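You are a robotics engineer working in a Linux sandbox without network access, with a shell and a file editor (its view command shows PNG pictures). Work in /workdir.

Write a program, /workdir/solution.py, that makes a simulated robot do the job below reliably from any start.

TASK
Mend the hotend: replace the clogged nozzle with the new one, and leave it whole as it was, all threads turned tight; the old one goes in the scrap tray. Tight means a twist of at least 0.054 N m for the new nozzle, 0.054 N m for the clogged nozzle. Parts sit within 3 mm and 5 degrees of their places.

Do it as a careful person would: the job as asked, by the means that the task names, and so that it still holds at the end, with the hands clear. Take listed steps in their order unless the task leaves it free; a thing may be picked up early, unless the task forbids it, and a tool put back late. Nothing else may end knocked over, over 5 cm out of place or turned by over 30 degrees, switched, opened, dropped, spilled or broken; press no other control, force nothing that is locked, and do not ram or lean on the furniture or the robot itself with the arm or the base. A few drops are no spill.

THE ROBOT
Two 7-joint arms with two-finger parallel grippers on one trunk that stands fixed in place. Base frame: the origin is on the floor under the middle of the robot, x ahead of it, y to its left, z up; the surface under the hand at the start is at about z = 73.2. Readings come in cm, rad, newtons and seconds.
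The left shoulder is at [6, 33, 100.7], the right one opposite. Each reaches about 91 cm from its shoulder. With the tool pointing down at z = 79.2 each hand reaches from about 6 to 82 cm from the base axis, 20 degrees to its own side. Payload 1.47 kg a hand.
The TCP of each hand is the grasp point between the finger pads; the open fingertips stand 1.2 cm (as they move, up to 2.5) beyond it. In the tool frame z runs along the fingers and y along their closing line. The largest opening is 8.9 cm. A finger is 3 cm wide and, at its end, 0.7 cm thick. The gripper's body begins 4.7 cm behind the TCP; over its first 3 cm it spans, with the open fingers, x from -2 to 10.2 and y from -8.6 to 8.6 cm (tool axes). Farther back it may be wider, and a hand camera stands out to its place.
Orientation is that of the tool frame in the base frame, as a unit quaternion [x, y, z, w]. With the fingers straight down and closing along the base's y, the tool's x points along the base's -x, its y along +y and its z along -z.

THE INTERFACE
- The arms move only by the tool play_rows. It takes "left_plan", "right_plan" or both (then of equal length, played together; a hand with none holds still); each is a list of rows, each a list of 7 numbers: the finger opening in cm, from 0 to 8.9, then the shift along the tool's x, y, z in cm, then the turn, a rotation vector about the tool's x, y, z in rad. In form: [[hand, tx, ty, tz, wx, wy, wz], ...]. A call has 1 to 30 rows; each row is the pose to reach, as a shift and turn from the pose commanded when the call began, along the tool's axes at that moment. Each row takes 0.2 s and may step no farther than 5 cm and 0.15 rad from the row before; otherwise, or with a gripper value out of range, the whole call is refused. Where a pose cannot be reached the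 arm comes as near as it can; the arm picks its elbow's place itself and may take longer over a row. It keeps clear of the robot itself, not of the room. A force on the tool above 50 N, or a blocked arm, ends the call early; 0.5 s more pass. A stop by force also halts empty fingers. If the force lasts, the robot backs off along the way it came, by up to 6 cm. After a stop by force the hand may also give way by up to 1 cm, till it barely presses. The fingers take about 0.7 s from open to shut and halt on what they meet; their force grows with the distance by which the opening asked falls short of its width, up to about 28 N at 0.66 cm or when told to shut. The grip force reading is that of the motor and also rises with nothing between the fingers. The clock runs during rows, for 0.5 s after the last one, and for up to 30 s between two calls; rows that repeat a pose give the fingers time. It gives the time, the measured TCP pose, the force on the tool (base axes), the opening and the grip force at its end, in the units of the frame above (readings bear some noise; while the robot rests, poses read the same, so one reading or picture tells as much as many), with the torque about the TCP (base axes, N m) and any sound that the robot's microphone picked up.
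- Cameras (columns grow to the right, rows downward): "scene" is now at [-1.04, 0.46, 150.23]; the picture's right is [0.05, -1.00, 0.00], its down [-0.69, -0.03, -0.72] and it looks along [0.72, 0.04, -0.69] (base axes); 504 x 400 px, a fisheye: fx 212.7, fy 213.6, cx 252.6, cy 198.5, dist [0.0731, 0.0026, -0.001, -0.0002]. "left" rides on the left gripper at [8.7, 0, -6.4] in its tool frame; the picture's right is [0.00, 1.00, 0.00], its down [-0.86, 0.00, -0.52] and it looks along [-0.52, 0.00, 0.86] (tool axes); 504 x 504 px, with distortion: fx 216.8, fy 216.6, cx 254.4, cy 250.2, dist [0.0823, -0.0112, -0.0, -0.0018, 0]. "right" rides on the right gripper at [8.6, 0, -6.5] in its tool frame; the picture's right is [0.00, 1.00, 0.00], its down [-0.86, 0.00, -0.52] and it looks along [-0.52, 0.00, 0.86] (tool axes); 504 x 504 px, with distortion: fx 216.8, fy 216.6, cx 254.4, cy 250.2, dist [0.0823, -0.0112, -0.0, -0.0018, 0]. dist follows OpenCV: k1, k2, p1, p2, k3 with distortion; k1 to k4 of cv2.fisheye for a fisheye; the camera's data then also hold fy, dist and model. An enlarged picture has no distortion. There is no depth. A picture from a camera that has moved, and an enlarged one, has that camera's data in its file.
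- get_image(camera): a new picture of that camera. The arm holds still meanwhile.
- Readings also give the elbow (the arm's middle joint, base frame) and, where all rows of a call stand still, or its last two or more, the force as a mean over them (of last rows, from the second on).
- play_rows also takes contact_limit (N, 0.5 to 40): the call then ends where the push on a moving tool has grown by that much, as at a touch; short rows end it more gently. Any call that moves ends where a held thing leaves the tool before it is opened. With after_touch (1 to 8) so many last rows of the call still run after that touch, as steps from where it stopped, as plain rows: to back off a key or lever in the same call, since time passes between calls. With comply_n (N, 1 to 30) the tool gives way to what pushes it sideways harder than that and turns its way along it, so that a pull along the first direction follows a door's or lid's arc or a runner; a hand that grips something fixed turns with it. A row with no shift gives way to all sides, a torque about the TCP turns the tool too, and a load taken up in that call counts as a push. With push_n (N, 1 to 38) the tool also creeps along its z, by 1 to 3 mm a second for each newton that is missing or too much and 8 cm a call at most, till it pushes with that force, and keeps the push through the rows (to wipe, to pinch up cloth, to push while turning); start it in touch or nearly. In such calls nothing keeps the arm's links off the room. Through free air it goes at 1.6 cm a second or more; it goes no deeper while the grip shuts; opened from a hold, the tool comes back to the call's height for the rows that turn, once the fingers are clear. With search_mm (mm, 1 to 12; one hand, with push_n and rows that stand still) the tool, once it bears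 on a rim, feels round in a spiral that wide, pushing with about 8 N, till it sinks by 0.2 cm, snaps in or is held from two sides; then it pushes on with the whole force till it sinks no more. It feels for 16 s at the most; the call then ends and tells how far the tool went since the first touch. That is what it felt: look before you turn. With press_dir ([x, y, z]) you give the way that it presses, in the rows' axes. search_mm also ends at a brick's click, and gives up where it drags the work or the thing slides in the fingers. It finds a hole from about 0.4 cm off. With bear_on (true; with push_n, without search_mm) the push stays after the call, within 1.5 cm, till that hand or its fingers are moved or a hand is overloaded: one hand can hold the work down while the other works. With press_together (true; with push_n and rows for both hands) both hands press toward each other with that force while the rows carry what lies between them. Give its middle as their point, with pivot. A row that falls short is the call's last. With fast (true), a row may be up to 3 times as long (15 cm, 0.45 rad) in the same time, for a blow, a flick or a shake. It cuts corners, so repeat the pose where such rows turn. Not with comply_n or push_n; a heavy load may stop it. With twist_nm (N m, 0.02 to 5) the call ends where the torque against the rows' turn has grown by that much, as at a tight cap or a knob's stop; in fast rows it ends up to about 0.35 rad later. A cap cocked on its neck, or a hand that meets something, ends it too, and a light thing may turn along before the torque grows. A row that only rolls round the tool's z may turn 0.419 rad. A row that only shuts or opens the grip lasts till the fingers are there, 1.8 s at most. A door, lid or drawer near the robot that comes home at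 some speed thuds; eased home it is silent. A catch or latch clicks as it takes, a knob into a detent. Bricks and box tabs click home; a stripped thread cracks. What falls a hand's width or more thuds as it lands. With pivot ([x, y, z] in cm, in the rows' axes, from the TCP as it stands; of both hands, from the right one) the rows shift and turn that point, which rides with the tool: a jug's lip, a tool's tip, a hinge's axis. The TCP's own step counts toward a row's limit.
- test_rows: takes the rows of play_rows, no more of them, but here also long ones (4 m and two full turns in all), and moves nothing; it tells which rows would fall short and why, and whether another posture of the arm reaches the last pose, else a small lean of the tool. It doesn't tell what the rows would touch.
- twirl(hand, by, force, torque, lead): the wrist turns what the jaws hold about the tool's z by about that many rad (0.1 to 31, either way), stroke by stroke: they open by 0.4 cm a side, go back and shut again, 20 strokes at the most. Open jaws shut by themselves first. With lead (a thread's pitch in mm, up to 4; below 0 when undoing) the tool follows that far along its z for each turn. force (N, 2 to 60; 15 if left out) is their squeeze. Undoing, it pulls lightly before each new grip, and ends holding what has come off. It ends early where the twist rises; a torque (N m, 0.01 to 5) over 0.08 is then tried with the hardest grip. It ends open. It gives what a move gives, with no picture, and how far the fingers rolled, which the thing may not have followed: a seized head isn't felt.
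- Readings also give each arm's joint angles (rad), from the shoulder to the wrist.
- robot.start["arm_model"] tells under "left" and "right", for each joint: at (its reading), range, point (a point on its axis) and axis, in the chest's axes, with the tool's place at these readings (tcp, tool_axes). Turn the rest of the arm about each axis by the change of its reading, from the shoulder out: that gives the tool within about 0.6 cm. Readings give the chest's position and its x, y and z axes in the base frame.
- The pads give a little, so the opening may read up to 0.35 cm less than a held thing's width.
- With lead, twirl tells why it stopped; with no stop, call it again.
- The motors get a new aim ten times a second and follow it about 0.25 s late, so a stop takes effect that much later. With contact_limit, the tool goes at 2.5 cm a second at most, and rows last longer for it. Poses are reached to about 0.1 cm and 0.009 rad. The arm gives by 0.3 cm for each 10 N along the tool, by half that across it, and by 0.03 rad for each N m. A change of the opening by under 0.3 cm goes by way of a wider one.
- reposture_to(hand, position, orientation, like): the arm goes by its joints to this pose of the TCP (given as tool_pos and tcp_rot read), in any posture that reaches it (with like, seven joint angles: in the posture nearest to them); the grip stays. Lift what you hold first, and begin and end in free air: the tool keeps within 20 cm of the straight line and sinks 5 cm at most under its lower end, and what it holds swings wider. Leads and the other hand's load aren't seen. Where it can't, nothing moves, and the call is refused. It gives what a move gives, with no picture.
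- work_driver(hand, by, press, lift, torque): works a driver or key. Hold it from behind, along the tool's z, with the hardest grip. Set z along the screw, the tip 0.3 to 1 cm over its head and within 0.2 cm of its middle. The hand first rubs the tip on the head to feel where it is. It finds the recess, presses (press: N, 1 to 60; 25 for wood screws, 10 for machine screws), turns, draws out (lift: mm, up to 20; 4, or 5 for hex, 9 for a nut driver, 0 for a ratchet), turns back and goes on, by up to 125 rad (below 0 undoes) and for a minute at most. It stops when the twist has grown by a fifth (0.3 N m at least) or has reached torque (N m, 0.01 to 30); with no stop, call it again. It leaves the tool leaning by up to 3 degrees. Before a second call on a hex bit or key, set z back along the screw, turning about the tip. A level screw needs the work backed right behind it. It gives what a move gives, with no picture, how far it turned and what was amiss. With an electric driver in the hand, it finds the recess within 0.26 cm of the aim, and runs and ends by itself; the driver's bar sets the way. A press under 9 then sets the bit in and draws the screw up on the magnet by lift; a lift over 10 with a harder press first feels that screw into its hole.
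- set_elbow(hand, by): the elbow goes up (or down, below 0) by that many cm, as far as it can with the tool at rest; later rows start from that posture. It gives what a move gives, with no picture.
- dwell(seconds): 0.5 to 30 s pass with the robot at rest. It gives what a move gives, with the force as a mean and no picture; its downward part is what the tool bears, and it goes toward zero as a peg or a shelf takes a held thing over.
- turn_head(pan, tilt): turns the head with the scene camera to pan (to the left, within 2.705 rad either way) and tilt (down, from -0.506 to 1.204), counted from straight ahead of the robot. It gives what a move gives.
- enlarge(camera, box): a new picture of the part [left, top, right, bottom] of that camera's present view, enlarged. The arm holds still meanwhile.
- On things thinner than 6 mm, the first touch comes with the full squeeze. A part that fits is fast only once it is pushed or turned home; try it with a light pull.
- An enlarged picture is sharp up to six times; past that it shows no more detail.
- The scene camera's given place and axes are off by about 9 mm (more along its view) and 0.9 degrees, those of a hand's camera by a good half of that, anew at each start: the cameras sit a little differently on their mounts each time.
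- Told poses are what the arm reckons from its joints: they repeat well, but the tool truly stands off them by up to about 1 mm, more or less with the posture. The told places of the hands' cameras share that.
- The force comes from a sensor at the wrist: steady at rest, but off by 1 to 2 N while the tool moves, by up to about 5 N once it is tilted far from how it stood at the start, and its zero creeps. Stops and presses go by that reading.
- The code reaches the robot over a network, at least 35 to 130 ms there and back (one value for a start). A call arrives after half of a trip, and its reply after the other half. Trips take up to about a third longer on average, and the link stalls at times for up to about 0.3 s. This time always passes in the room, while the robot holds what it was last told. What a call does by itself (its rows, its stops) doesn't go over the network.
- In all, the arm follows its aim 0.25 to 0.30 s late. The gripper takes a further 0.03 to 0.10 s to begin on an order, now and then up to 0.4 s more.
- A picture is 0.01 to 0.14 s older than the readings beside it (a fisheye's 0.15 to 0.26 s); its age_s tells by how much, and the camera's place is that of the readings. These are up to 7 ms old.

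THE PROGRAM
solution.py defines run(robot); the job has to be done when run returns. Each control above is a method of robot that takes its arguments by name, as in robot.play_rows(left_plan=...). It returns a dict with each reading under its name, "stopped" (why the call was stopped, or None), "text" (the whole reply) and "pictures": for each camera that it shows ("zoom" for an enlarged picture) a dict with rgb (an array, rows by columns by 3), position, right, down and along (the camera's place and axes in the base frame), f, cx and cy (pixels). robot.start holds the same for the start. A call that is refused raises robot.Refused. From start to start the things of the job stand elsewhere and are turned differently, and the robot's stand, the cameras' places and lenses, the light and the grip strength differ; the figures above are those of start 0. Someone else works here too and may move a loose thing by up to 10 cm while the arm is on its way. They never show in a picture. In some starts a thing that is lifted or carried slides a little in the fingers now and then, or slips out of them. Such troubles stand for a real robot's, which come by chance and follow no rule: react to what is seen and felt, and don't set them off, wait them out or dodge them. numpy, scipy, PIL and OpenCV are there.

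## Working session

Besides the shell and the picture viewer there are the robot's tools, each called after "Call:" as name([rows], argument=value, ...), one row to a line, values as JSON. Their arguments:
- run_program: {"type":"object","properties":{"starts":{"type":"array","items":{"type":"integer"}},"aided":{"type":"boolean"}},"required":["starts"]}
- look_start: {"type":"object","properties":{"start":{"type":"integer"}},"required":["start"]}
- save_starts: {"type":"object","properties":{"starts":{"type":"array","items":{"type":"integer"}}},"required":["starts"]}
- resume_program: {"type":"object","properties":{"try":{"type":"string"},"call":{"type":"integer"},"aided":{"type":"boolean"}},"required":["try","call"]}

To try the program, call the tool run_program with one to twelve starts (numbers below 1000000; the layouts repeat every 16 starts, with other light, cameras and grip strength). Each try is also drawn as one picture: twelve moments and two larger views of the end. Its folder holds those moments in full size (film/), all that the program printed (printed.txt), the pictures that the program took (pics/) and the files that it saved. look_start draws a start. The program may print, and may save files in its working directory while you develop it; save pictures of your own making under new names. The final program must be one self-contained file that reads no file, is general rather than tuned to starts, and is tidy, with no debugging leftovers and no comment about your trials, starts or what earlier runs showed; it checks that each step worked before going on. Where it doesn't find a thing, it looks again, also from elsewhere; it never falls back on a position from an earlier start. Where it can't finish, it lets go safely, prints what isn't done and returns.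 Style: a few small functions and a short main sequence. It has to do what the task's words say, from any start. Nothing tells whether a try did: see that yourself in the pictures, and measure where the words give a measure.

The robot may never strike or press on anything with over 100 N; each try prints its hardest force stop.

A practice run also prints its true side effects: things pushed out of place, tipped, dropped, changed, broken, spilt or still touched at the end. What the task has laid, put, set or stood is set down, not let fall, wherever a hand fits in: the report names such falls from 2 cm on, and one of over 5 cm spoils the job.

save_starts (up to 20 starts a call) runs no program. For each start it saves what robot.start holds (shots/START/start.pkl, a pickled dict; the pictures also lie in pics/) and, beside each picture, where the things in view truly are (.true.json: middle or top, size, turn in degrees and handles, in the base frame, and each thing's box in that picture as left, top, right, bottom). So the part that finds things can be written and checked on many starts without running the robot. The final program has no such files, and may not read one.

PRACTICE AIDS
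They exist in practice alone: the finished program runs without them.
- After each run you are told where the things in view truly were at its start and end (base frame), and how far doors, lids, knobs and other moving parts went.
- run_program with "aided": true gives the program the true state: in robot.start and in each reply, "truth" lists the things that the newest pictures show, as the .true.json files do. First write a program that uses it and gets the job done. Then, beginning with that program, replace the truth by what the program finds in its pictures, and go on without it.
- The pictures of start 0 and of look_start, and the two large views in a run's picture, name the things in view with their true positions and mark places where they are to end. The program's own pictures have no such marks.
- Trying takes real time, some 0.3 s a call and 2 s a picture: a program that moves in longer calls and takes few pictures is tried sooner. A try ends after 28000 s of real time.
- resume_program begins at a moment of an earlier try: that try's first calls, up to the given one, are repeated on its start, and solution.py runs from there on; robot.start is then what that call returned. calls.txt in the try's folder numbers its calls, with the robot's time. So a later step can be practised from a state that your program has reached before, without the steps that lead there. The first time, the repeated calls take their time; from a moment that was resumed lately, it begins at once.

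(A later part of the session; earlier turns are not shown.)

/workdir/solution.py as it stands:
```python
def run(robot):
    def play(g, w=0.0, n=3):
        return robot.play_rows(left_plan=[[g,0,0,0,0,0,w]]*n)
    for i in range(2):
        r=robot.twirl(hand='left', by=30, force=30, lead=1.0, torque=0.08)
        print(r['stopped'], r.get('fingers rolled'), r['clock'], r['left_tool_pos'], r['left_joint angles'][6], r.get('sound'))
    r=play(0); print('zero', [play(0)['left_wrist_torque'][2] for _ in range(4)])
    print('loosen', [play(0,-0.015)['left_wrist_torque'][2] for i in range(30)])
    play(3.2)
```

```bash
cd /workdir && wc -l dev/*.py && cat dev/build.sh && cat dev/a_motion.py dev/b_shapes.py
```

```text
  184 dev/a_motion.py
  168 dev/b_shapes.py
  174 dev/b_view.py
  186 dev/c_view.py
   56 dev/d_plan.py
  194 dev/e_bench.py
  292 dev/f_steps.py
    7 dev/fp.py
   45 dev/lib0.py
   28 dev/m.py
   10 dev/mont.py
   10 dev/mv.py
  174 dev/old_b_view.py
   18 dev/reg.py
   14 dev/reg2.py
    7 dev/snapm.py
    6 dev/sub.py
   13 dev/sv.py
   63 dev/tl.py
    8 dev/x_drop.py
   15 dev/x_lay.py
   65 dev/z_dev.py
 1737 total
#!/bin/sh
cd /workdir; cat dev/a_motion.py dev/b_shapes.py dev/c_view.py dev/d_plan.py dev/e_bench.py dev/f_steps.py > solution.py
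[ "$1" = final ] || cat dev/z_dev.py $1 >> solution.py
python3 -c "import solution" && wc -l solution.py
import contextlib
import functools
import itertools

import cv2
import numpy as np
from numpy.linalg import inv, norm
from scipy.optimize import minimize
from scipy.spatial.transform import Rotation

X, Y, Z = np.eye(3)
OPEN, TABLE, HOVER = 8.9, 73.2, 6.0
TORQUE = 0.08
YAWS = np.radians(np.arange(-180, 180, 15))
# How far a fit may shift along and turn about x, y and z.
ON_TABLE, LEVEL, FREE = [1, 1, 0, 0, 0, 0.15], [0.3, 0.3, 0.3, 0, 0, 0.15], [0.3, 0.3, 0.3, 0.2, 0.2, 0.2]
SLID, TIPPED = [0.3, 0.05, 0.3, 0, 0, 0], [0.3, 0.05, 0.3, 0, 0.3, 0]
CAMERA_SLACK = [0.5, 0.5, 0.5, 0.012, 0.012, 0.012]
# Ranges of log(red / green), log(blue / green) and log(brightest of the three), each taken against the mat's.
COLOURS = {"mat": ((-0.1, -0.1, -1.2), (0.1, 0.1, 1)), "white": ((0.1, -0.02, -0.35), (0.45, 0.3, 9)),
           "teal": ((-2, 0.05, -1.8), (-0.12, 0.4, 1.2)), "red": ((0.8, -0.3, -1.8), (4, 0.4, 2)),
           "blue": ((-1, 0.45, -1.3), (0.2, 2, 2)), "brass": ((0.15, -4, -1.5), (1.1, -0.25, 3)),
           "black": ((0.1, -0.5, -9), (2, 0.4, -0.8)), "bright": ((0.1, -0.02, 0.4), (0.45, 0.3, 9))}


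class Trouble(Exception):
    """A step did not work."""


class NoWay(Trouble):
    """The hand cannot get where it is wanted."""


def turn(vector):
    return cv2.Rodrigues(np.asarray(vector, float))[0]


def turn_of(rot):
    return Rotation.from_matrix(rot).as_rotvec()


def unit(vector):
    return vector / norm(vector, axis=-1, keepdims=True)


def swing(a, b):
    """The least turn that takes direction a to direction b."""
    axis = np.cross(a, b)
    size = norm(axis)
    return axis / max(size, 1e-9) * np.arctan2(size, a @ b)


def pose(pos, rot=np.eye(3)):
    frame = np.eye(4)
    frame[:3, :3], frame[:3, 3] = rot, pos
    return frame


def apply(frame, points):
    return np.asarray(points) @ frame[:3, :3].T + frame[:3, 3]


def shifted(frame, by):
    return pose(frame[:3, 3] + by, frame[:3, :3])


def apart(a, b):
    """The distance and the angle between two frames."""
    return norm(a[:3, 3] - b[:3, 3]), norm(turn_of(a[:3, :3].T @ b[:3, :3]))


def heading(frame):
    return np.arctan2(frame[1, 0], frame[0, 0])


def pointing(yaw, tilt=0.0):
    """Fingers down, the camera looking toward yaw; a tilt above 0 lowers the camera."""
    return turn(Z * yaw) @ turn(Y * (np.pi - tilt))


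def fingertip(gap):
    """How far the fingertips stand beyond the TCP."""
    return np.interp(gap, [0, 1.4, 2.2, 3.2, 5, 6.6, 8.9], [2.45, 2.5, 2.5, 2.45, 2.25, 1.93, 1.2])


class Arm:
    def __init__(self, robot, side):
        self.robot, self.side = robot, side
        self.model = {k: np.array(v) for k, v in robot.start["arm_model"][side].items()}
        self.chest = pose(robot.start["chest position"], np.array(robot.start["chest axes"]).T)
        self.shoulder = apply(self.chest, self.model["point"][0])
        self.read(robot.start)
        self.opening = OPEN
        self.mount = inv(self.tool) @ camera_frame(robot.start["pictures"][side])
        self.camera_error, self.mat_colour, self.lens = np.eye(4), None, None

    def read(self, reply):
        rot = Rotation.from_quat(reply[self.side + "_tcp_rot"]).as_matrix()
        self.tool = pose(reply[self.side + "_tool_pos"], rot)
        self.joints = np.array(reply[self.side + "_joint angles"])
        self.gap = reply[self.side + "_finger_gap"]
        return reply

    def chain(self, joints):
        """The tool's frame and each joint's point and axis."""
        frame, points, axes = self.chest, [], []
        for point, axis, by in zip(self.model["point"], self.model["axis"], joints - self.model["at"]):
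            points.append(apply(frame, point))
            axes.append(frame[:3, :3] @ axis)
            rot = turn(unit(axis) * by)
            frame = frame @ pose(point - rot @ point, rot)
        return frame @ pose(self.model["tcp"], self.model["tool_axes"].T), np.array(points), np.array(axes)

    def posture(self, goal):
        """Joint angles for a tool frame, with the elbow up, or None."""
        joints = np.array([0, 0.4, 0, 1.5, 0, 1.1, 0])
        freedom = np.array([1, 1, 0.02, 1, 1, 1, 0])
        for _ in range(60):
            tool, points, axes = self.chain(joints)
            tip, along = tool[:3, 3], tool[:3, 2]
            error = np.r_[(goal[:3, 3] - tip) / 30, swing(along, goal[:3, 2])]
            size = norm(error)
            if size < 1e-3:
                break
            slope = np.hstack([np.cross(axes, tip - points) / 30, axes - np.outer(axes @ along, along)]).T
            step = freedom * (slope.T @ np.linalg.solve(slope * freedom @ slope.T + 1e-3 * np.eye(6), error))
            joints = joints + step * min(1, 0.2 / np.abs(step).max())
        joints[6] = turn_of(goal[:3, :3] @ tool[:3, :3].T) @ axes[6]
        low, high = self.model["range"].T
        within = np.all((joints > low + 0.1) & (joints < high - 0.1)) and joints[3] > 0.35
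        return joints if size < 1e-3 and within else None

    def travel(self, goal, joints, splits=3):
        """Go by the joints, in shorter stretches if the robot will not go all the way at once."""
        try:
            self.read(self.robot.reposture_to(hand=self.side, position=goal[:3, 3].tolist(), like=joints.tolist(),
                                              orientation=Rotation.from_matrix(goal[:3, :3]).as_quat().tolist()))
        except self.robot.Refused:
            if not splits:
                raise
            halfway = (self.joints + joints) / 2
            self.travel(self.chain(halfway)[0], halfway, splits - 1)
            self.travel(goal, joints, splits - 1)

    def play(self, rows, **options):
        rows = [[float(self.opening), *map(float, row)] for row in rows]
        return self.read(self.robot.play_rows(**{self.side + "_plan": rows}, **options))

    def move(self, goal, step=2.0, **options):
        """Go along a straight line; tells whether something stopped the move."""
        way = inv(self.tool) @ goal
        way = np.r_[way[:3, 3], turn_of(way[:3, :3])]
        count = int(np.clip(np.ceil(max(norm(way[:3]) / step, norm(way[3:]) / 0.12)), 1, 30))
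        return bool(self.play([way * (i + 1) / count for i in range(count)], **options)["stopped"])

    def grip(self, opening):
        self.opening = opening
        self.play(np.zeros((3, 6)))

    def settle(self, goal):
        for _ in range(3):
            miss, angle = apart(self.tool, goal)
            if (miss < 0.025 and angle < 0.006) or self.move(goal, contact_limit=5):
                return

    def twirl(self, by, **options):
        """Gives why the turning stopped, if it did."""
        reply = self.robot.twirl(hand=self.side, by=by, force=30, lead=float(np.sign(by)), **options)
        return self.read(reply)["stopped"] or ""

    def look(self, target=None, width=None):
        """The camera's whole picture, or an enlarged one of so many cm round the target."""
        self.read(self.robot.dwell(seconds=0.5))
        if target is None:
            picture = self.robot.get_image(camera=self.side)["pictures"][self.side]
            if self.lens is None:
                red, green, blue = picture["rgb"].astype(float).transpose(2, 0, 1)
                self.mat_colour = np.median(picture["rgb"][(green > 1.05 * red) & (green > blue) & (green > 50)], axis=0)
                self.lens = View(picture, self)
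            return View(picture, self)
        target = apply(self.lens.told @ inv(self.tool @ self.mount), target)
        side = int(np.clip(width * self.lens.scale(target), 84, 400))
        left, top = np.clip(self.lens.project(target) - side / 2, 0, len(self.lens.rgb) - side).astype(int).tolist()
        return View(self.robot.enlarge(camera=self.side, box=[left, top, left + side, top + side])["pictures"]["zoom"], self)


# Shapes of the things, each in its own frame with z up from the middle of its foot.

def grid(low, high, step):
    axes = [np.linspace(a, b, int(np.ceil((b - a) / step)) + 1) for a, b in zip(low, high)]
    return np.stack(np.meshgrid(*axes, indexing="ij"), axis=-1).reshape(-1, 3)


def ring(radius, z):
    angles = np.linspace(0, 2 * np.pi, 36, endpoint=False)
    return np.c_[radius * np.cos(angles), radius * np.sin(angles), np.full(36, z)]


def loop(points):
    return list(zip(points, np.roll(points, 1, axis=0)))


def prism(outline, half_width, across=1):
    """The edges of a prism that has this outline and reaches along the axis across."""
    front, back = (np.insert(np.array(outline, float), across, w, axis=1) for w in (-half_width, half_width))
    return loop(front) + loop(back) + list(zip(front, back))


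class Box:
    """With lean, its sides in y lean inward by that much for each cm of height."""

    def __init__(self, low, high, lean=0.0):
        self.middle, self.half, self.lean = np.add(high, low) / 2, np.abs(np.subtract(high, low)) / 2, lean
        self.corners = self.middle + self.half * list(itertools.product((-1, 1), repeat=3))
        self.corners[:, 1] -= lean * self.corners[:, 2] * np.sign(self.corners[:, 1])

    def distance(self, points):
        beyond = np.abs(points - self.middle) - self.half
        beyond[..., 1] += self.lean * points[..., 2]
        return norm(np.maximum(beyond, 0), axis=-1) + np.minimum(beyond.max(-1), 0)

    def lines(self, eye):
        return []


class Round:
    def __init__(self, bottom, top, radius, top_radius=None):
        self.heights, self.radii = np.array([bottom, top]), np.array([radius, top_radius or radius])
        self.corners = np.vstack([ring(r, z) for r, z in zip(self.radii, self.heights)])

    def distance(self, points):
        z = points[..., 2]
        aside = np.hypot(points[..., 0], points[..., 1]) - np.interp(z, self.heights, self.radii)
        return np.maximum(aside, np.maximum(self.heights[0] - z, z - self.heights[1]))

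    def lines(self, eye):
        radius = self.radii[0] + np.diff(self.radii)[0] / np.diff(self.heights)[0] * (eye[2] - self.heights[0])
        spread = np.arccos(np.clip(radius / np.hypot(*eye[:2]), -1, 1))
        return [[(r * np.cos(a), r * np.sin(a), z) for r, z in zip(self.radii, self.heights)]
                for a in np.arctan2(eye[1], eye[0]) + np.array([-spread, spread])]


class Shape:
    """Solid parts, the lines that show on them, and swatches: (colour, points, weight).

    A weight below 0 says that the colour is not to be seen at those points.
    """

    def __init__(self, name, parts, lines=(), colour=None, swatches=(), width=None, hold=None):
        self.name, self.parts, self.lines, self.width, self.hold = name, parts, list(lines), width, hold
        self.open = width and min(width + 1.8, OPEN)
        self.round = isinstance(parts[0], Round)
        self.corners = np.vstack([part.corners for part in parts])
        self.bounds = Box(self.corners.min(0), self.corners.max(0))
        self.middle, self.size = self.bounds.middle, 2 * self.bounds.half.max()
        self.swatches = list(swatches)
        if colour:
            dice, reach = np.random.default_rng(0), self.size * 0.15
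            inside = np.vstack([(dice.dirichlet(np.full(len(p.corners), 1 / len(p.corners)), 50 // len(parts)) @ p.corners)
                                for p in parts])
            around = dice.uniform(-1, 1, (2000, 3)) * (self.bounds.half + 2 * reach) + self.middle
            around = around[abs(self.distance(around) / reach - 1) < 0.6][:40]
            self.swatches = [(colour, inside, 1), (colour, around, -0.6), ("mat", around, 0.6)]

    def distance(self, points):
        away = self.bounds.distance(points)
        near = away < 2 + self.size / 5
        away[near] = np.min([part.distance(points[near]) for part in self.parts], axis=0)
        return away

    def turned_like(self, frame, model):
        """Of the frames in which the shape looks the same, the one that is turned most like the model."""
        spins = np.radians(np.arange(0, 360, 0.5 if self.round else 180))
        return min((frame @ pose(np.zeros(3), turn(Z * by)) for by in spins), key=lambda other: apart(other, model)[1])

    def edges(self, eye):
        """Evenly spaced points on the edges, with the edges' directions."""
        lines = np.array([line for part in self.parts for line in part.lines(eye)] + self.lines, float)
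        spans = lines[:, 1] - lines[:, 0]
        lengths = norm(spans, axis=1)
        ends = np.cumsum(lengths)
        places = (np.arange(400) + 0.5) / 400 * ends[-1]
        index = np.searchsorted(ends, places)
        return lines[index, 1] - unit(spans[index]) * (ends[index] - places)[:, None], unit(spans[index])


def rims(*circles):
    return [line for radius, z in circles for line in loop(ring(radius, z))]


def nozzle(name, colour):
    parts = [Round(0, 0.22, 0.19, 0.29), Round(0.22, 1.58, 0.29), Round(1.58, 2.54, 0.67), Round(2.54, 3.06, 0.3),
             Round(3.06, 3.5, 0.3, 0.06)]
    return Shape(name, parts, rims((0.19, 0), (0.67, 1.58), (0.67, 2.54), (0.06, 3.5)), colour, width=1.4, hold=(2.07, 0.35))


def tray_outline(z):
    return np.array([(x * (5.1 + 0.9 * np.cos(a)), y * (3.6 + 0.9 * np.sin(a)), z)
                     for x, y in ((1, 1), (-1, 1), (-1, -1), (1, -1)) for a in np.linspace(0, np.pi / 2, 4)[::x * y]])


def leaflet_face(xs, zs):
    return np.array([(x, 0.566 * z - 15, z) for x, z in itertools.product(xs, zs)])


NEW, OLD = nozzle("new nozzle", "brass"), nozzle("clogged nozzle", "black")
COVER = Shape("heater cover", [Round(0, 2.47, 1.11)], rims((1.11, 0), (0.77, 0), (1.11, 2.47), (0.38, 2.47)), "red",
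              width=2.2, hold=(1.6, 0.7))
COVER_MARKS = Shape("groove and holes", COVER.parts, rims((1.11, 2.2), (0.77, 0), (0.41, 2.47)))
DUCT = Shape("fan duct", [Box((-3.3, -1.6, 0), (-1.7, 1.6, 3.9)), Box((1.7, -1.6, 0), (3.3, 1.6, 3.9)),
                          Box((-3.3, -1.6, 3.58), (3.3, 1.6, 3.9))],
             rims((0.72, 3.9)) + prism([(-3.3, 0), (-1.7, 0), (-1.7, 3.58), (1.7, 3.58), (1.7, 0), (3.3, 0),
                                        (3.3, 3.9), (-3.3, 3.9)], 1.6), "white", width=6.6, hold=(2.8, 0.95))
HOTEND = Shape("hotend", [Box((-6, -5, 0), (6, 5, 0.5)), Box((-8.6, -1.2, 0), (8.6, 1.2, 0.6)),
                          Box((-5.2, -1.8, 0), (5.2, 1.8, 3.6)), Box((-3.6, -2.3, 0), (3.6, 2.3, 5.6)),
                          Box((-1.9, -3.1, 0), (1.9, 3.1, 5)), Box((-2.7, -0.2, 0), (2.7, 0.2, 6.4)),
                          Round(5.6, 6.55, 1.1), Round(6.55, 7.75, 0.75)],
               swatches=[("teal", grid((-3.3, -2.1, 3.5), (3.3, 2.1, 5.5), 1.5), 1), ("mat", ring(11, 0), 1),
                         ("bright", grid((-3, -1.3, 9.5), (3, 1.3, 9.5), 1), 1),
                         ("mat", grid((-5.5, -4.5, 0.5), (5.5, 4.5, 0.5), 2), -1)])
BLOCK = Shape("nozzle holder", [Box((-5, -1.8, 0), (5, 1.8, 2))], prism([(-5, 0), (5, 0), (5, 2), (-5, 2)], 1.8), "blue")
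TRAY = Shape("scrap tray", [Box((-6, -4.5, 0), (6, 4.5, 0.4))] + [
    wall for s in (-1, 1) for wall in (Box((5.6 * s, -4.5, 0), (6 * s, 4.5, 2.8)), Box((-6, 4.1 * s, 0), (6, 4.5 * s, 2.8)))],
    loop(tray_outline(2.8)) + loop(tray_outline(0)),
    swatches=[("red", grid((-5.4, -3.9, 2.5), (5.4, 3.9, 2.5), 1.5), 1), ("red", tray_outline(2.5) * [1.15, 1.2, 1], -1)])
LEAFLET = Shape("leaflet", [Box((-21, -15, 0), (21, 15, 26.5), lean=0.566)],
                loop(leaflet_face((-21, 21), (0, 26.5))[[0, 1, 3, 2]]),
                swatches=[("white", leaflet_face(range(-20, 21, 5), range(1, 26, 6)), 1),
                          ("white", leaflet_face(range(-20, 21, 2), [1.2]), 1),
                          ("white", leaflet_face((-20.3, 20.3), range(1, 26, 2)), 1),
                          ("white", leaflet_face((-23, -21.8, 21.8, 23), range(0, 26, 2)), -1),
                          ("mat", grid((-21, -16.2, 0), (21, -16.2, 0), 2), 1)])
IDLE_HAND = Shape("other hand", [Box((-8, -10, -35), (11, 10, 3))])
SEAT_HEIGHTS = {DUCT: 5.6, COVER: 6.55, OLD: 6.2, NEW: 6.2}
# How far over its seat a nozzle rests on its thread before it is turned in.
THREAD = 0.3
# The push that seats a part, and the rims that it has to pass: (height over its seat, play).
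FITS = {DUCT: (14, [(0.6, 0.08)]), COVER: (5, [(2.2, 0.1), (1.1, 0.05)]), NEW: (3, [(1.5, 0.12)])}


@functools.lru_cache(maxsize=None)
def hand(gap):
    """The hand in the tool's frame, and points on it with the room that each is to have."""
    g, tip = gap / 2, fingertip(gap)
    parts = [Box((-2.8, -4.8, -16), (2.8, 4.8, -4.7)), Box((-5.5, -1.6, -13), (-2, 1.6, -7.5)),
             Box((7.4, -1.3, -9), (10.2, 1.3, -4.5)), Box((3, -0.5, -12), (7.4, 0.5, -8)), Box((-5, -5, -28), (5, 5, -15))]
    for s in (-1, 1):
        parts += [Box((-1.5, g * s, tip - 3.3), (1.5, (g + 0.75) * s, tip)),
                  Box((-1.5, g * s, tip - 6), (1.5, (g + 2.2) * s, tip - 3.3)),
                  Box((-1.5, g * s, -8), (1.5, min(g + 5.2, 8.6) * s, tip - 6))]
    points = np.vstack([grid(p.corners[0], p.corners[-1], max(0.5, p.half.max() / 2.5)) for p in parts])
    return Shape("hand", parts[5:]), points, 0.08 + 0.08 * (tip - points[:, 2])
```

```bash
cd /workdir && cat dev/c_view.py dev/d_plan.py
```

```text
# Seeing.

def camera_frame(picture):
    axes = np.array([picture[k] for k in ("right", "down", "along")]).T
    return pose(picture["position"], Rotation.from_matrix(axes).as_matrix())


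class View:
    """A picture of an arm's camera. It shares that camera's error: its true frame in the told one."""

    def __init__(self, picture, arm):
        self.rgb = cv2.GaussianBlur(picture["rgb"].astype(np.float32), (0, 0), 0.8)
        tones = np.log((self.rgb + 4) / (arm.mat_colour + 4), dtype=np.float32)
        self.tones = np.dstack([tones[..., 0] - tones[..., 1], tones[..., 2] - tones[..., 1], tones.max(2)])
        self.tool, self.told, self.error = arm.tool, arm.tool @ arm.mount, arm.camera_error
        self.fingers = (hand(round(arm.gap, 1))[0], self.tool)
        self.focal = np.array([picture["f"], picture.get("fy", picture["f"])])
        self.centre = np.array([picture["cx"], picture["cy"]])
        self.dist = picture.get("dist", np.zeros(2))

    def eye(self):
        return (self.told @ self.error)[:3, 3]

    def scale(self, point):
        """Pixels for each cm."""
        return self.focal[0] / norm(point - self.eye())

    def project(self, points, error=None):
        frame = self.told @ (self.error if error is None else error)
        local = (np.asarray(points) - frame[:3, 3]) @ frame[:3, :3]
        flat = local[..., :2] / np.maximum(local[..., 2:], 0.1)
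        r2 = np.minimum((flat ** 2).sum(-1, keepdims=True), 3)
        return flat * (1 + r2 * (self.dist[0] + r2 * self.dist[1])) * self.focal + self.centre

    def mask(self, colour):
        return cv2.inRange(self.tones, *COLOURS[colour]).astype(np.float32) / 255

    def outline(self, shape, frame, margin=0):
        """Where the picture would show a shape, and so many cm round it."""
        drawn = np.zeros(self.rgb.shape[:2], np.uint8)
        for part in shape.parts:
            pixels = np.rint(self.project(apply(frame, part.corners))).astype(np.int32)
            cv2.fillConvexPoly(drawn, cv2.convexHull(pixels), 1)
        return cv2.dilate(drawn, np.ones((int(2 * margin * self.scale(frame[:3, 3])) + 1,) * 2)) > 0

    def blank(self, things):
        """Take the colour out of the picture where these things are."""
        for shape, frame in things:
            self.tones[self.outline(shape, frame, 1.5)] = -99

    def shows(self, colour, points, blur=1.0):
        """How far the picture has this colour at these points, from 0 to 1."""
        return sample(cv2.GaussianBlur(self.mask(colour), (0, 0), blur), self.project(points))


def sample(image, pixels):
    pixels = np.clip(pixels, -9, 9999).astype(np.float32)
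    flat = np.resize(pixels, (-(-pixels.size // 2000), 1000, 2))
    values = cv2.remap(image, flat, None, cv2.INTER_LINEAR).reshape(-1, *image.shape[2:])
    return values[:pixels.size // 2].reshape(pixels.shape[:-1] + image.shape[2:])


def distance(things, points):
    return np.min([shape.distance(apply(inv(frame), points)) for shape, frame in things], axis=0)


def in_sight(points, eye, things):
    rays = points + unit(eye - points) * np.geomspace(0.04, 9, 28)[:, None, None]
    return distance(things, rays).min(0) > -0.012


def spot(shape, views, places, rots, floor=-np.inf):
    """By colour, the best frame for each turn, with its middle at one of the places: (merit, frame), best first."""
    colour, blur = shape.swatches[0][0], shape.bounds.half.min() / 2
    merit = np.min([v.shows(colour, places, np.clip(blur * v.scale(places.mean(0)), 1, 12)) for v in views], axis=0)
    places = places[np.argsort(-merit)[:np.clip(np.sum(merit > 0.25 * merit.max()), 1, 2500)]]
    merit = 1.0 * (places[:, 2:] + ((shape.corners - shape.middle) @ rots[:, 2].T).min(0) > floor)
    for view, (colour, points, weight) in itertools.product(views, shape.swatches):
        share = view.shows(colour, places[:, None, None] + (points - shape.middle) @ rots.transpose(0, 2, 1)).mean(-1)
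        merit *= (1 - max(weight, 0) + weight * share) ** (1 / len(views))
    found = [(m.max(), pose(places[m.argmax()] - rot @ shape.middle, rot)) for m, rot in zip(merit.T, rots)]
    return sorted(found, key=lambda item: -item[0])


def overlap(shape, frame, view):
    """How well the shape's outline matches the patch of its colour, from 0 to 1."""
    mask = view.mask(shape.swatches[0][0]) > 0
    drawn, near = view.outline(shape, frame), view.outline(shape, frame, 0.3 * shape.size)
    return np.count_nonzero(drawn & mask) / (np.count_nonzero(drawn | mask & near) + 1)


def match_outline(shape, frame, views):
    """Shift and spin a frame till the shape's outline lies best on the patches of its colour."""
    def moved(by):
        middle = pose(apply(frame, shape.middle))
        return middle @ pose(by[:3] * shape.size, turn(Z * 2 * by[3])) @ inv(middle) @ frame

    return moved(minimize(lambda by: -sum(overlap(shape, moved(by), view) for view in views), np.zeros(4),
                          method="Nelder-Mead", options={"initial_simplex": -0.15 * np.eye(5, 4), "maxfev": 90}).x)


def hunt(view, pixels, normals, reach):
    """The shift in the picture that lays these edge points best on edges of their direction."""
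    steps = np.arange(-reach, reach + 1, 3)
    shifts = np.stack(np.meshgrid(steps, steps), axis=-1).reshape(-1, 1, 2)
    spots, across = pixels[::2] + shifts, 2.5 * normals[::2]
    contrast = norm(sample(view.rgb, spots + across) - sample(view.rgb, spots - across), axis=2)
    merit = np.sqrt(np.minimum(contrast, 60)).mean(1).reshape(len(steps), -1)
    return shifts[cv2.GaussianBlur(merit, (0, 0), 0.8).argmax(), 0]


def match_edges(shape, frame, view, others, reach, roam=0):
    """For each edge point in sight: the point, its normal in the picture, the edge found and its weight."""
    points, ways = shape.edges(apply(inv(frame), view.eye()))
    pixels = view.project(apply(frame, points))
    keep = in_sight(apply(frame, points), view.eye(), [(shape, frame), view.fingers, *others])
    keep &= np.all((pixels > reach + 4) & (pixels < np.array(view.rgb.shape[1::-1]) - reach - 4), axis=1)
    keep[0] |= not keep.any()
    points, ways, pixels = points[keep], ways[keep], pixels[keep]
    along = unit(view.project(apply(frame, points + 0.01 * ways)) - pixels + 1e-9)
    normals = along[:, ::-1] * [1, -1]
    if roam:
        pixels = pixels + hunt(view, pixels, normals, roam)
    offsets = np.arange(-reach - 2, reach + 3)
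    spots = pixels[:, None] + normals[:, None] * offsets[:, None]
    colours = np.mean([sample(view.rgb, spots + along[:, None] * k) for k in (-1.5, 0, 1.5)], axis=0)
    slope = norm(colours[:, 2:] - colours[:, :-2], axis=2)
    left, mid, right = slope[:, :-2], slope[:, 1:-1], slope[:, 2:]
    merit = np.sqrt(mid) * ((mid >= left) & (mid > right)) * np.exp(-0.7 * (offsets[2:-2] / reach) ** 2)
    pick = np.arange(len(points)), merit.argmax(1)
    fine = 0.5 * (right - left)[pick] / np.maximum((2 * mid - left - right)[pick], 1e-6)
    found = pixels + normals * (pick[1] - reach + np.clip(fine, -0.5, 0.5))[:, None]
    weight = np.clip((mid[pick] - 5) / 15, 0, 1) * (merit[pick] > 0) / max(len(points), 60)
    return points, normals, found, weight


def fit(shape, frame, views, slack, others=(), roam=0, axes=np.eye(3), calibrate=False):
    """Lay a shape's edges on the pictures'. Gives the least share of edges found in a view, and its frame.

    slack: how far it may be off, as shifts along and turns about the axes. others: things that may hide it.
    roam: how many pixels it may be off. With calibrate, the camera's error is fitted too and kept.
    """
    slack = np.r_[slack, CAMERA_SLACK if calibrate else []]
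    centre, error = pose(apply(frame, shape.middle), axes), views[0].error.copy()

    def frames(change):
        change = change * slack
        moved = centre @ pose(change[:3], turn(change[3:6])) @ inv(centre) @ frame
        return moved, error @ pose(change[6:9], turn(change[9:])) if calibrate else None

    def misses(change):
        moved, camera = frames(change)
        return [((view.project(apply(moved, points), camera) - found) * normals).sum(1)
                for view, (points, normals, found, _) in zip(views, matches)]

    change = np.zeros(len(slack))
    widest = max(3, 0.3 * views[0].scale(frame[:3, 3]))
    for reach, roam in zip(np.minimum((12, 10, 7, 5, 3, 3), int(widest)), (roam, roam // 3, 0, 0, 0, 0)):
        matches = [match_edges(shape, frames(change)[0], view, others, reach, roam) for view in views]
        trust = 40 * np.concatenate([m[3] for m in matches])
        for lenience in (max(roam, 1), 1, 1):
            miss = np.concatenate(misses(change))
            slope = np.array([np.concatenate(misses(change + d)) - miss for d in 1e-3 * np.eye(len(slack))]) * 1e3
            weight = trust / (1 + (miss / (0.4 * reach * lenience)) ** 2) ** 2
            change -= np.linalg.solve(slope * weight @ slope.T + np.eye(len(slack)), slope @ (weight * miss) + change)
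        if calibrate:
            views[0].error[:] = frames(change)[1]
    return min(m[3] @ (np.abs(miss) < 2) for m, miss in zip(matches, misses(change))), frames(change)[0]


def best_fit(shape, starts, views, slacks, **options):
    """The best of the fits from several frames. Earlier frames and slacks have the benefit of the doubt."""
    fits = []
    for (i, start), (j, slack) in itertools.product(enumerate(starts), enumerate(slacks)):
        share, frame = fit(shape, start, views, slack, **options)
        merit = share * np.mean([overlap(shape, frame, view) for view in views])
        fits.append((merit * 0.9 ** (min(i, 1) + j), merit, frame))
    return max(fits, key=lambda item: item[0])[1:]


def right_way_round(cover, views):
    """The cover's outline is the same end for end; only its marks tell which end is which."""
    ends = cover, cover @ pose(2 * COVER.middle, turn(X * np.pi))
    return max(ends, key=lambda end: sum(fit(COVER_MARKS, end, [view], [0.05] * 3 + [0] * 3)[0] for view in views))


# Ways to look at, grasp and place things: lists of (cost, tool frame).

def rests(shape):
    """The turns in which a thing may rest."""
    spins = np.array([turn(Z * yaw) for yaw in YAWS])
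    if shape.hold is None:
        return np.array([turn(Z * yaw) for yaw in np.radians(np.arange(0, 360 if shape is LEAFLET else 180, 6))])
    if shape.round:
        return np.array([np.eye(3), *(spins @ turn(X * np.pi / 2)), *[turn(X * np.pi)] * (shape is COVER)])
    return np.vstack([spins[:12], spins @ turn(X * np.pi / 2), spins[:12] @ turn(X * np.pi)])


def viewpoints(target, reach, mount):
    ways = itertools.product(YAWS[::2], (0, -0.3, 0.3, -0.6), (1, 1.3, 1.7))
    return [(abs(tilt) + far, pose(target - pointing(yaw, tilt) @ apply(mount, Z * reach * far), pointing(yaw, tilt)))
            for yaw, tilt, far in ways]


def grasps(shape, frame):
    """Each with a level closing line, and as nearly from above the thing's top as may be."""
    axis, (height, depth) = frame[:3, 2], shape.hold
    if axis[2] < -0.5:
        height = 2 * shape.middle[2] - height
    across = np.cross(axis, Z) if shape.round else frame[:3, 0]
    yaws = np.arctan2(across[1], across[0]) + np.array([-0.5, 0.5]) * np.pi
    options = []
    for yaw, tilt, aside in itertools.product(YAWS if shape.round and abs(axis[2]) > 0.97 else yaws,
                                              np.radians([0, -10, 10, -20, 20, -30, 30, -45, -60]),
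                                              (0, -0.4, 0.4, -0.7, 0.7, -0.9, 0.9, -1.1, 1.1)):
        rot = pointing(yaw, tilt)
        tool = pose(apply(frame, Z * height) - rot @ (aside, 0, fingertip(shape.width) - depth), rot)
        options.append((2 * tilt ** 2 + 2 * np.arccos(np.clip(-rot[:, 2] @ axis, -1, 1)) ** 2 + abs(aside), tool))
    return options


def squared(shape, held):
    """A thing's frame in the tool's, once the pads have squared and centred it."""
    axis, point = held[:3, 2 if shape.round else 0], Z * shape.hold[0]
    rot = turn(swing(axis, unit(axis * ((1, 0, 1) if shape.round else Y)))) @ held[:3, :3]
    return pose(apply(held, point) * (1, 0, 1) - rot @ point, rot)


def placings(shape, held, places, spins, leans):
    """Each of the three lists holds (cost, value). Spin is the thing's heading, lean its angle from upright."""
    upright = np.arctan2(-held[0, 2], -held[2, 2])
    own = heading(pointing(0, upright) @ held[:3, :3])
    options = []
    for (spin_cost, spin), (lean_cost, lean) in itertools.product(spins, leans):
        rot = pointing(spin - own, upright + lean)
        frame = pose(np.zeros(3), rot) @ held
        foot = np.r_[apply(frame, shape.middle)[:2], apply(frame, shape.corners)[:, 2].min()]
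        if rot[2, 2] < 0.1:
            options += [(cost + spin_cost + lean_cost, pose(place - foot, rot)) for cost, place in places]
    return options
```

```bash
cd /workdir && cat dev/e_bench.py
```

```text
class Bench:
    """What is known of the bench, and the working arm's moves over it."""

    def __init__(self, robot):
        self.arm, self.idle = Arm(robot, "left"), Arm(robot, "right")
        self.table, self.things, self.seats, self.fallen = TABLE, {}, {}, set()
        self.load = self.grasped = self.held = self.mat = self.space = None

    # Moving among the things.

    def others(self, *spared):
        return [item for item in self.things.items() if item[0] not in spared]

    def away_from(self, shape, points):
        return shape.distance(apply(inv(self.things[shape]), np.atleast_2d(points)))

    def room(self, tool, gap, spared=None, floor=0.0):
        """The room that the hand has to spare; below 0 it may touch.

        With a floor, the hand is to be in free air: its load counts too, and the leaflet gets a wide berth.
        """
        _, points, needed = hand(round(gap, 1))
        if floor and self.load:
            points = np.vstack([points, apply(self.held, self.load.corners[::3])])
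            needed = np.r_[needed, np.zeros(len(points) - len(needed))]
        points = apply(tool, points)
        over_table = (points[:, 2] - needed).min() - self.table - floor
        if over_table < 0:
            return over_table
        return min((distance([thing], points) - needed).min() - 1.5 * (floor and thing[0] is LEAFLET)
                   for thing in self.others(spared))

    def choose(self, options, gaps=(), spared=None, test=None, squeeze=0.0):
        """The cheapest tool frame within reach, or None. With gaps it lies among the things, else in free air."""
        best, least = None, np.inf
        options = [(cost + 0.04 * apart(tool, self.arm.tool)[1], tool) for cost, tool in options]
        for cost, tool in sorted(options, key=lambda option: option[0]):
            if cost > least:
                break
            room = min((self.room(tool, gap, spared) for gap in gaps), default=9)
            free = shifted(tool, Z * HOVER * bool(gaps))
            if room < -squeeze or self.room(free, max(gaps, default=self.arm.gap), spared, floor=4) < 0.8:
                continue
            cost += 0.5 * max(0.8 - room, 0) + 30 * max(-room, 0)
            if cost < least and all(self.arm.posture(f) is not None for f in (tool, free)) and (not test or test(tool)):
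                best, least = tool, cost
        return best

    def clear(self, start, end):
        """Whether the hand and the forearm have room all the way between two postures."""
        for joints in np.linspace(start, end, int(np.abs(end - start).max() / 0.08) + 3)[1:-1]:
            tool, points, _ = self.arm.chain(joints)
            forearm = np.linspace(points[3], points[4], 6)
            if self.room(tool, self.arm.gap, floor=3) < 0.3 or distance(self.others(), forearm).min() < 7:
                return False
        return True

    def go(self, goal):
        """Travel through free air, by way of higher places if need be."""
        if goal is None:
            raise NoWay("there is no room for the hand within its reach")
        arm = self.arm
        stops = [shifted(frame, (Z + 0.4 * unit((arm.shoulder - frame[:3, 3]) * (1, 1, 0))) * rise)
                 for rise in (5, 12, 22) for frame in (arm.tool, goal)]
        *stops, end = [stop for stop in ((frame, arm.posture(frame)) for frame in stops + [goal]) if stop[1] is not None]
        for route in (r + (end,) for count in range(3) for r in itertools.permutations(stops, count)):
            postures = [arm.joints] + [joints for _, joints in route]
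            if all(map(self.clear, postures, postures[1:])):
                for stop in route:
                    arm.travel(*stop)
                    self.check_load()
                return
        raise NoWay("there is no free way for the arm")

    def move(self, goal, **options):
        stopped = self.arm.move(goal, **options)
        self.check_load()
        return stopped

    def check_load(self):
        if self.load and self.arm.gap < self.load.width - 0.45:
            lost, self.load = self.load, None
            frame = self.arm.tool @ self.held
            self.things[lost] = shifted(frame, Z * (self.table - frame[2, 3]))
            self.fallen.add(lost)
            raise Trouble(f"the {lost.name} slipped out of the fingers")

    def rise(self):
        """Go straight up till the hand and its load are in free air."""
        for by in np.arange(0, 13.0):
            goal = shifted(self.arm.tool, Z * by)
            if self.room(goal, self.arm.gap, floor=4) > 1.2:
                break
        if by:
            self.move(goal, step=0.8)

    # Finding things.

    def sight(self, shape, views):
        """Where over the mat the thing most seems to be in all of these views: (merit, frame)."""
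        margin, step = (18, 1.5) if shape is LEAFLET else (4 * bool(shape.hold), min(0.6, shape.size / 10))
        places = grid(self.mat.min(0) - (margin, margin, 0), self.mat.max(0) + (margin, margin, 0), step)
        places[:, 2] = self.table
        heights = np.arange(0.7, 7, 0.7) if shape.hold and len(views) > 1 else [shape.middle[2]]
        return spot(shape, views, np.vstack([places + Z * height for height in heights]), rests(shape))[0]

    def sight_in_any(self, shape, views):
        return max((self.sight(shape, [view]) for view in views), key=lambda found: found[0])

    def map_mat(self, views):
        """Note the points of the mat, and the free space round each."""
        places = grid((10, -70, self.table), (110, 70, self.table), 1)
        seen = np.max([view.shows("mat", places) for view in views], axis=0).reshape(101, 141) > 0.7
        labels = cv2.connectedComponents(seen.astype(np.uint8), connectivity=4)[1]
        if not labels.any():
            raise Trouble("the mat is not in sight")
        mat = labels == np.bincount(labels[labels > 0]).argmax()
        self.mat, self.space = places[mat.ravel()], cv2.distanceTransform(mat.astype(np.uint8), cv2.DIST_L2, 5)[mat]

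    def look_at(self, target, reach, width=None, unlike=()):
        """A view of the target from a side that is not that of the given views."""
        def suits(tool):
            eye = apply(tool, self.arm.mount[:3, 3])
            return (all(unit(eye - target) @ unit(view.eye() - target) < 0.8 for view in unlike)
                    and distance(fixed, target + unit(eye - target) * np.arange(3, 16.0)[:, None]).min() > 0.8)

        fixed = self.others(DUCT, COVER, OLD, NEW, TRAY)
        self.go(self.choose(viewpoints(target, reach, self.arm.mount), test=suits))
        return self.arm.look(target, width) if width else self.arm.look()

    def guesses(self, shape):
        """Where a thing may be: where it was last, on its seat, then what wider views from several sides suggest."""
        yield from [known[shape] for known in (self.things, self.seats) if shape in known]
        for ruled_out in self.others(shape, IDLE_HAND), []:
            views = []
            for _ in range(3):
                views.append(self.look_at(apply(self.things[HOTEND], Z * 10), 22, unlike=views))
                for group in [[view, views[-1]] for view in views[:-1]] + [views[-1:]]:
                    for view in group:
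                        view.blank(ruled_out)
                    merit, frame = self.sight(shape, group)
                    if merit > 0.04:
                        yield frame
                        ruled_out.append((shape, frame))

    def recognise(self, shape, guess, views):
        """The best fit near a guess, with the thing upright, on its side or upside down: (merit, frame)."""
        x, y, _ = apply(guess, shape.middle)
        places = grid((x - 4, y - 4, self.table), (x + 4, y + 4, self.table + 11), shape.size / 14)
        found = spot(shape, views, places[self.away_from(HOTEND, places) > 0], rests(shape), self.table - 0.4)
        starts = [guess]
        for up, count in (1, 1), (0, 3), (-1, 1):
            frames = [frame for _, frame in found if round(frame[2, 2]) == up]
            starts += [match_outline(shape, frame, views) for frame in frames[:count]]
        slacks = (LEVEL, FREE) if shape.hold else [LEVEL]
        merit, frame = best_fit(shape, starts, views, slacks, others=self.others(shape), roam=15)
        return merit, right_way_round(frame, views) if shape is COVER and frame[2, 2] < 0.9 else frame

    def locate(self, shape):
        """Find a loose thing's frame in two close views."""
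        if not self.load and self.arm.opening < OPEN:
            self.arm.grip(OPEN)
        for guess in self.guesses(shape):
            views = []
            with contextlib.suppress(NoWay):
                for _ in range(2):
                    views.append(self.look_at(apply(guess, shape.middle), 14 + shape.size, shape.size + 7, views))
                merit, frame = self.recognise(shape, guess, views)
                if merit > 0.25:
                    self.things[shape] = shape.turned_like(frame, self.things.get(shape, frame))
                    return self.things[shape]
        raise Trouble(f"the {shape.name} is not to be found")

    def still_there(self, shape):
        frame = self.things[shape]
        view = self.arm.look(apply(frame, shape.middle), shape.size + 5)
        merit, now = best_fit(shape, [frame], [view], [ON_TABLE], others=self.others(shape), roam=9)
        return merit > 0.08 and apart(frame, now)[0] < 0.2 + shape.size / 25

    def look_in_hand(self):
        """See how the load lies in the fingers. One view judges depth badly, so a slide is taken to be mostly upright."""
        shape, grip = self.load, Z * self.load.hold[0]
        view = self.arm.look(apply(self.arm.tool @ self.held, shape.middle), shape.size + 3.5)
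        places = apply(view.tool, grid((-2.5, 0, 0), (2.5, 0, 5), 0.2))
        rots = np.array([view.tool[:3, :3] @ turn(Y * a) @ self.held[:3, :3] for a in np.arange(-1.2, 1.3, 0.2)])
        starts = [shifted(view.tool @ self.held, -Z * by) for by in (0, 0.8, 1.6, 2.4)]
        starts += [frame for _, frame in spot(shape, [view], places, rots)[:2]]
        merit, frame = best_fit(shape, starts, [view], (SLID, TIPPED), axes=view.tool[:3, :3], roam=9)
        if merit > 0.12:
            ray = unit(apply(frame, grip) - view.eye())
            slide, stiff = apply(frame, grip) - apply(view.tool @ self.grasped, grip), ray * (16, 16, 1)
            self.held = inv(view.tool) @ shifted(frame, -ray * (stiff @ slide) / (stiff @ ray + 1.5))
```

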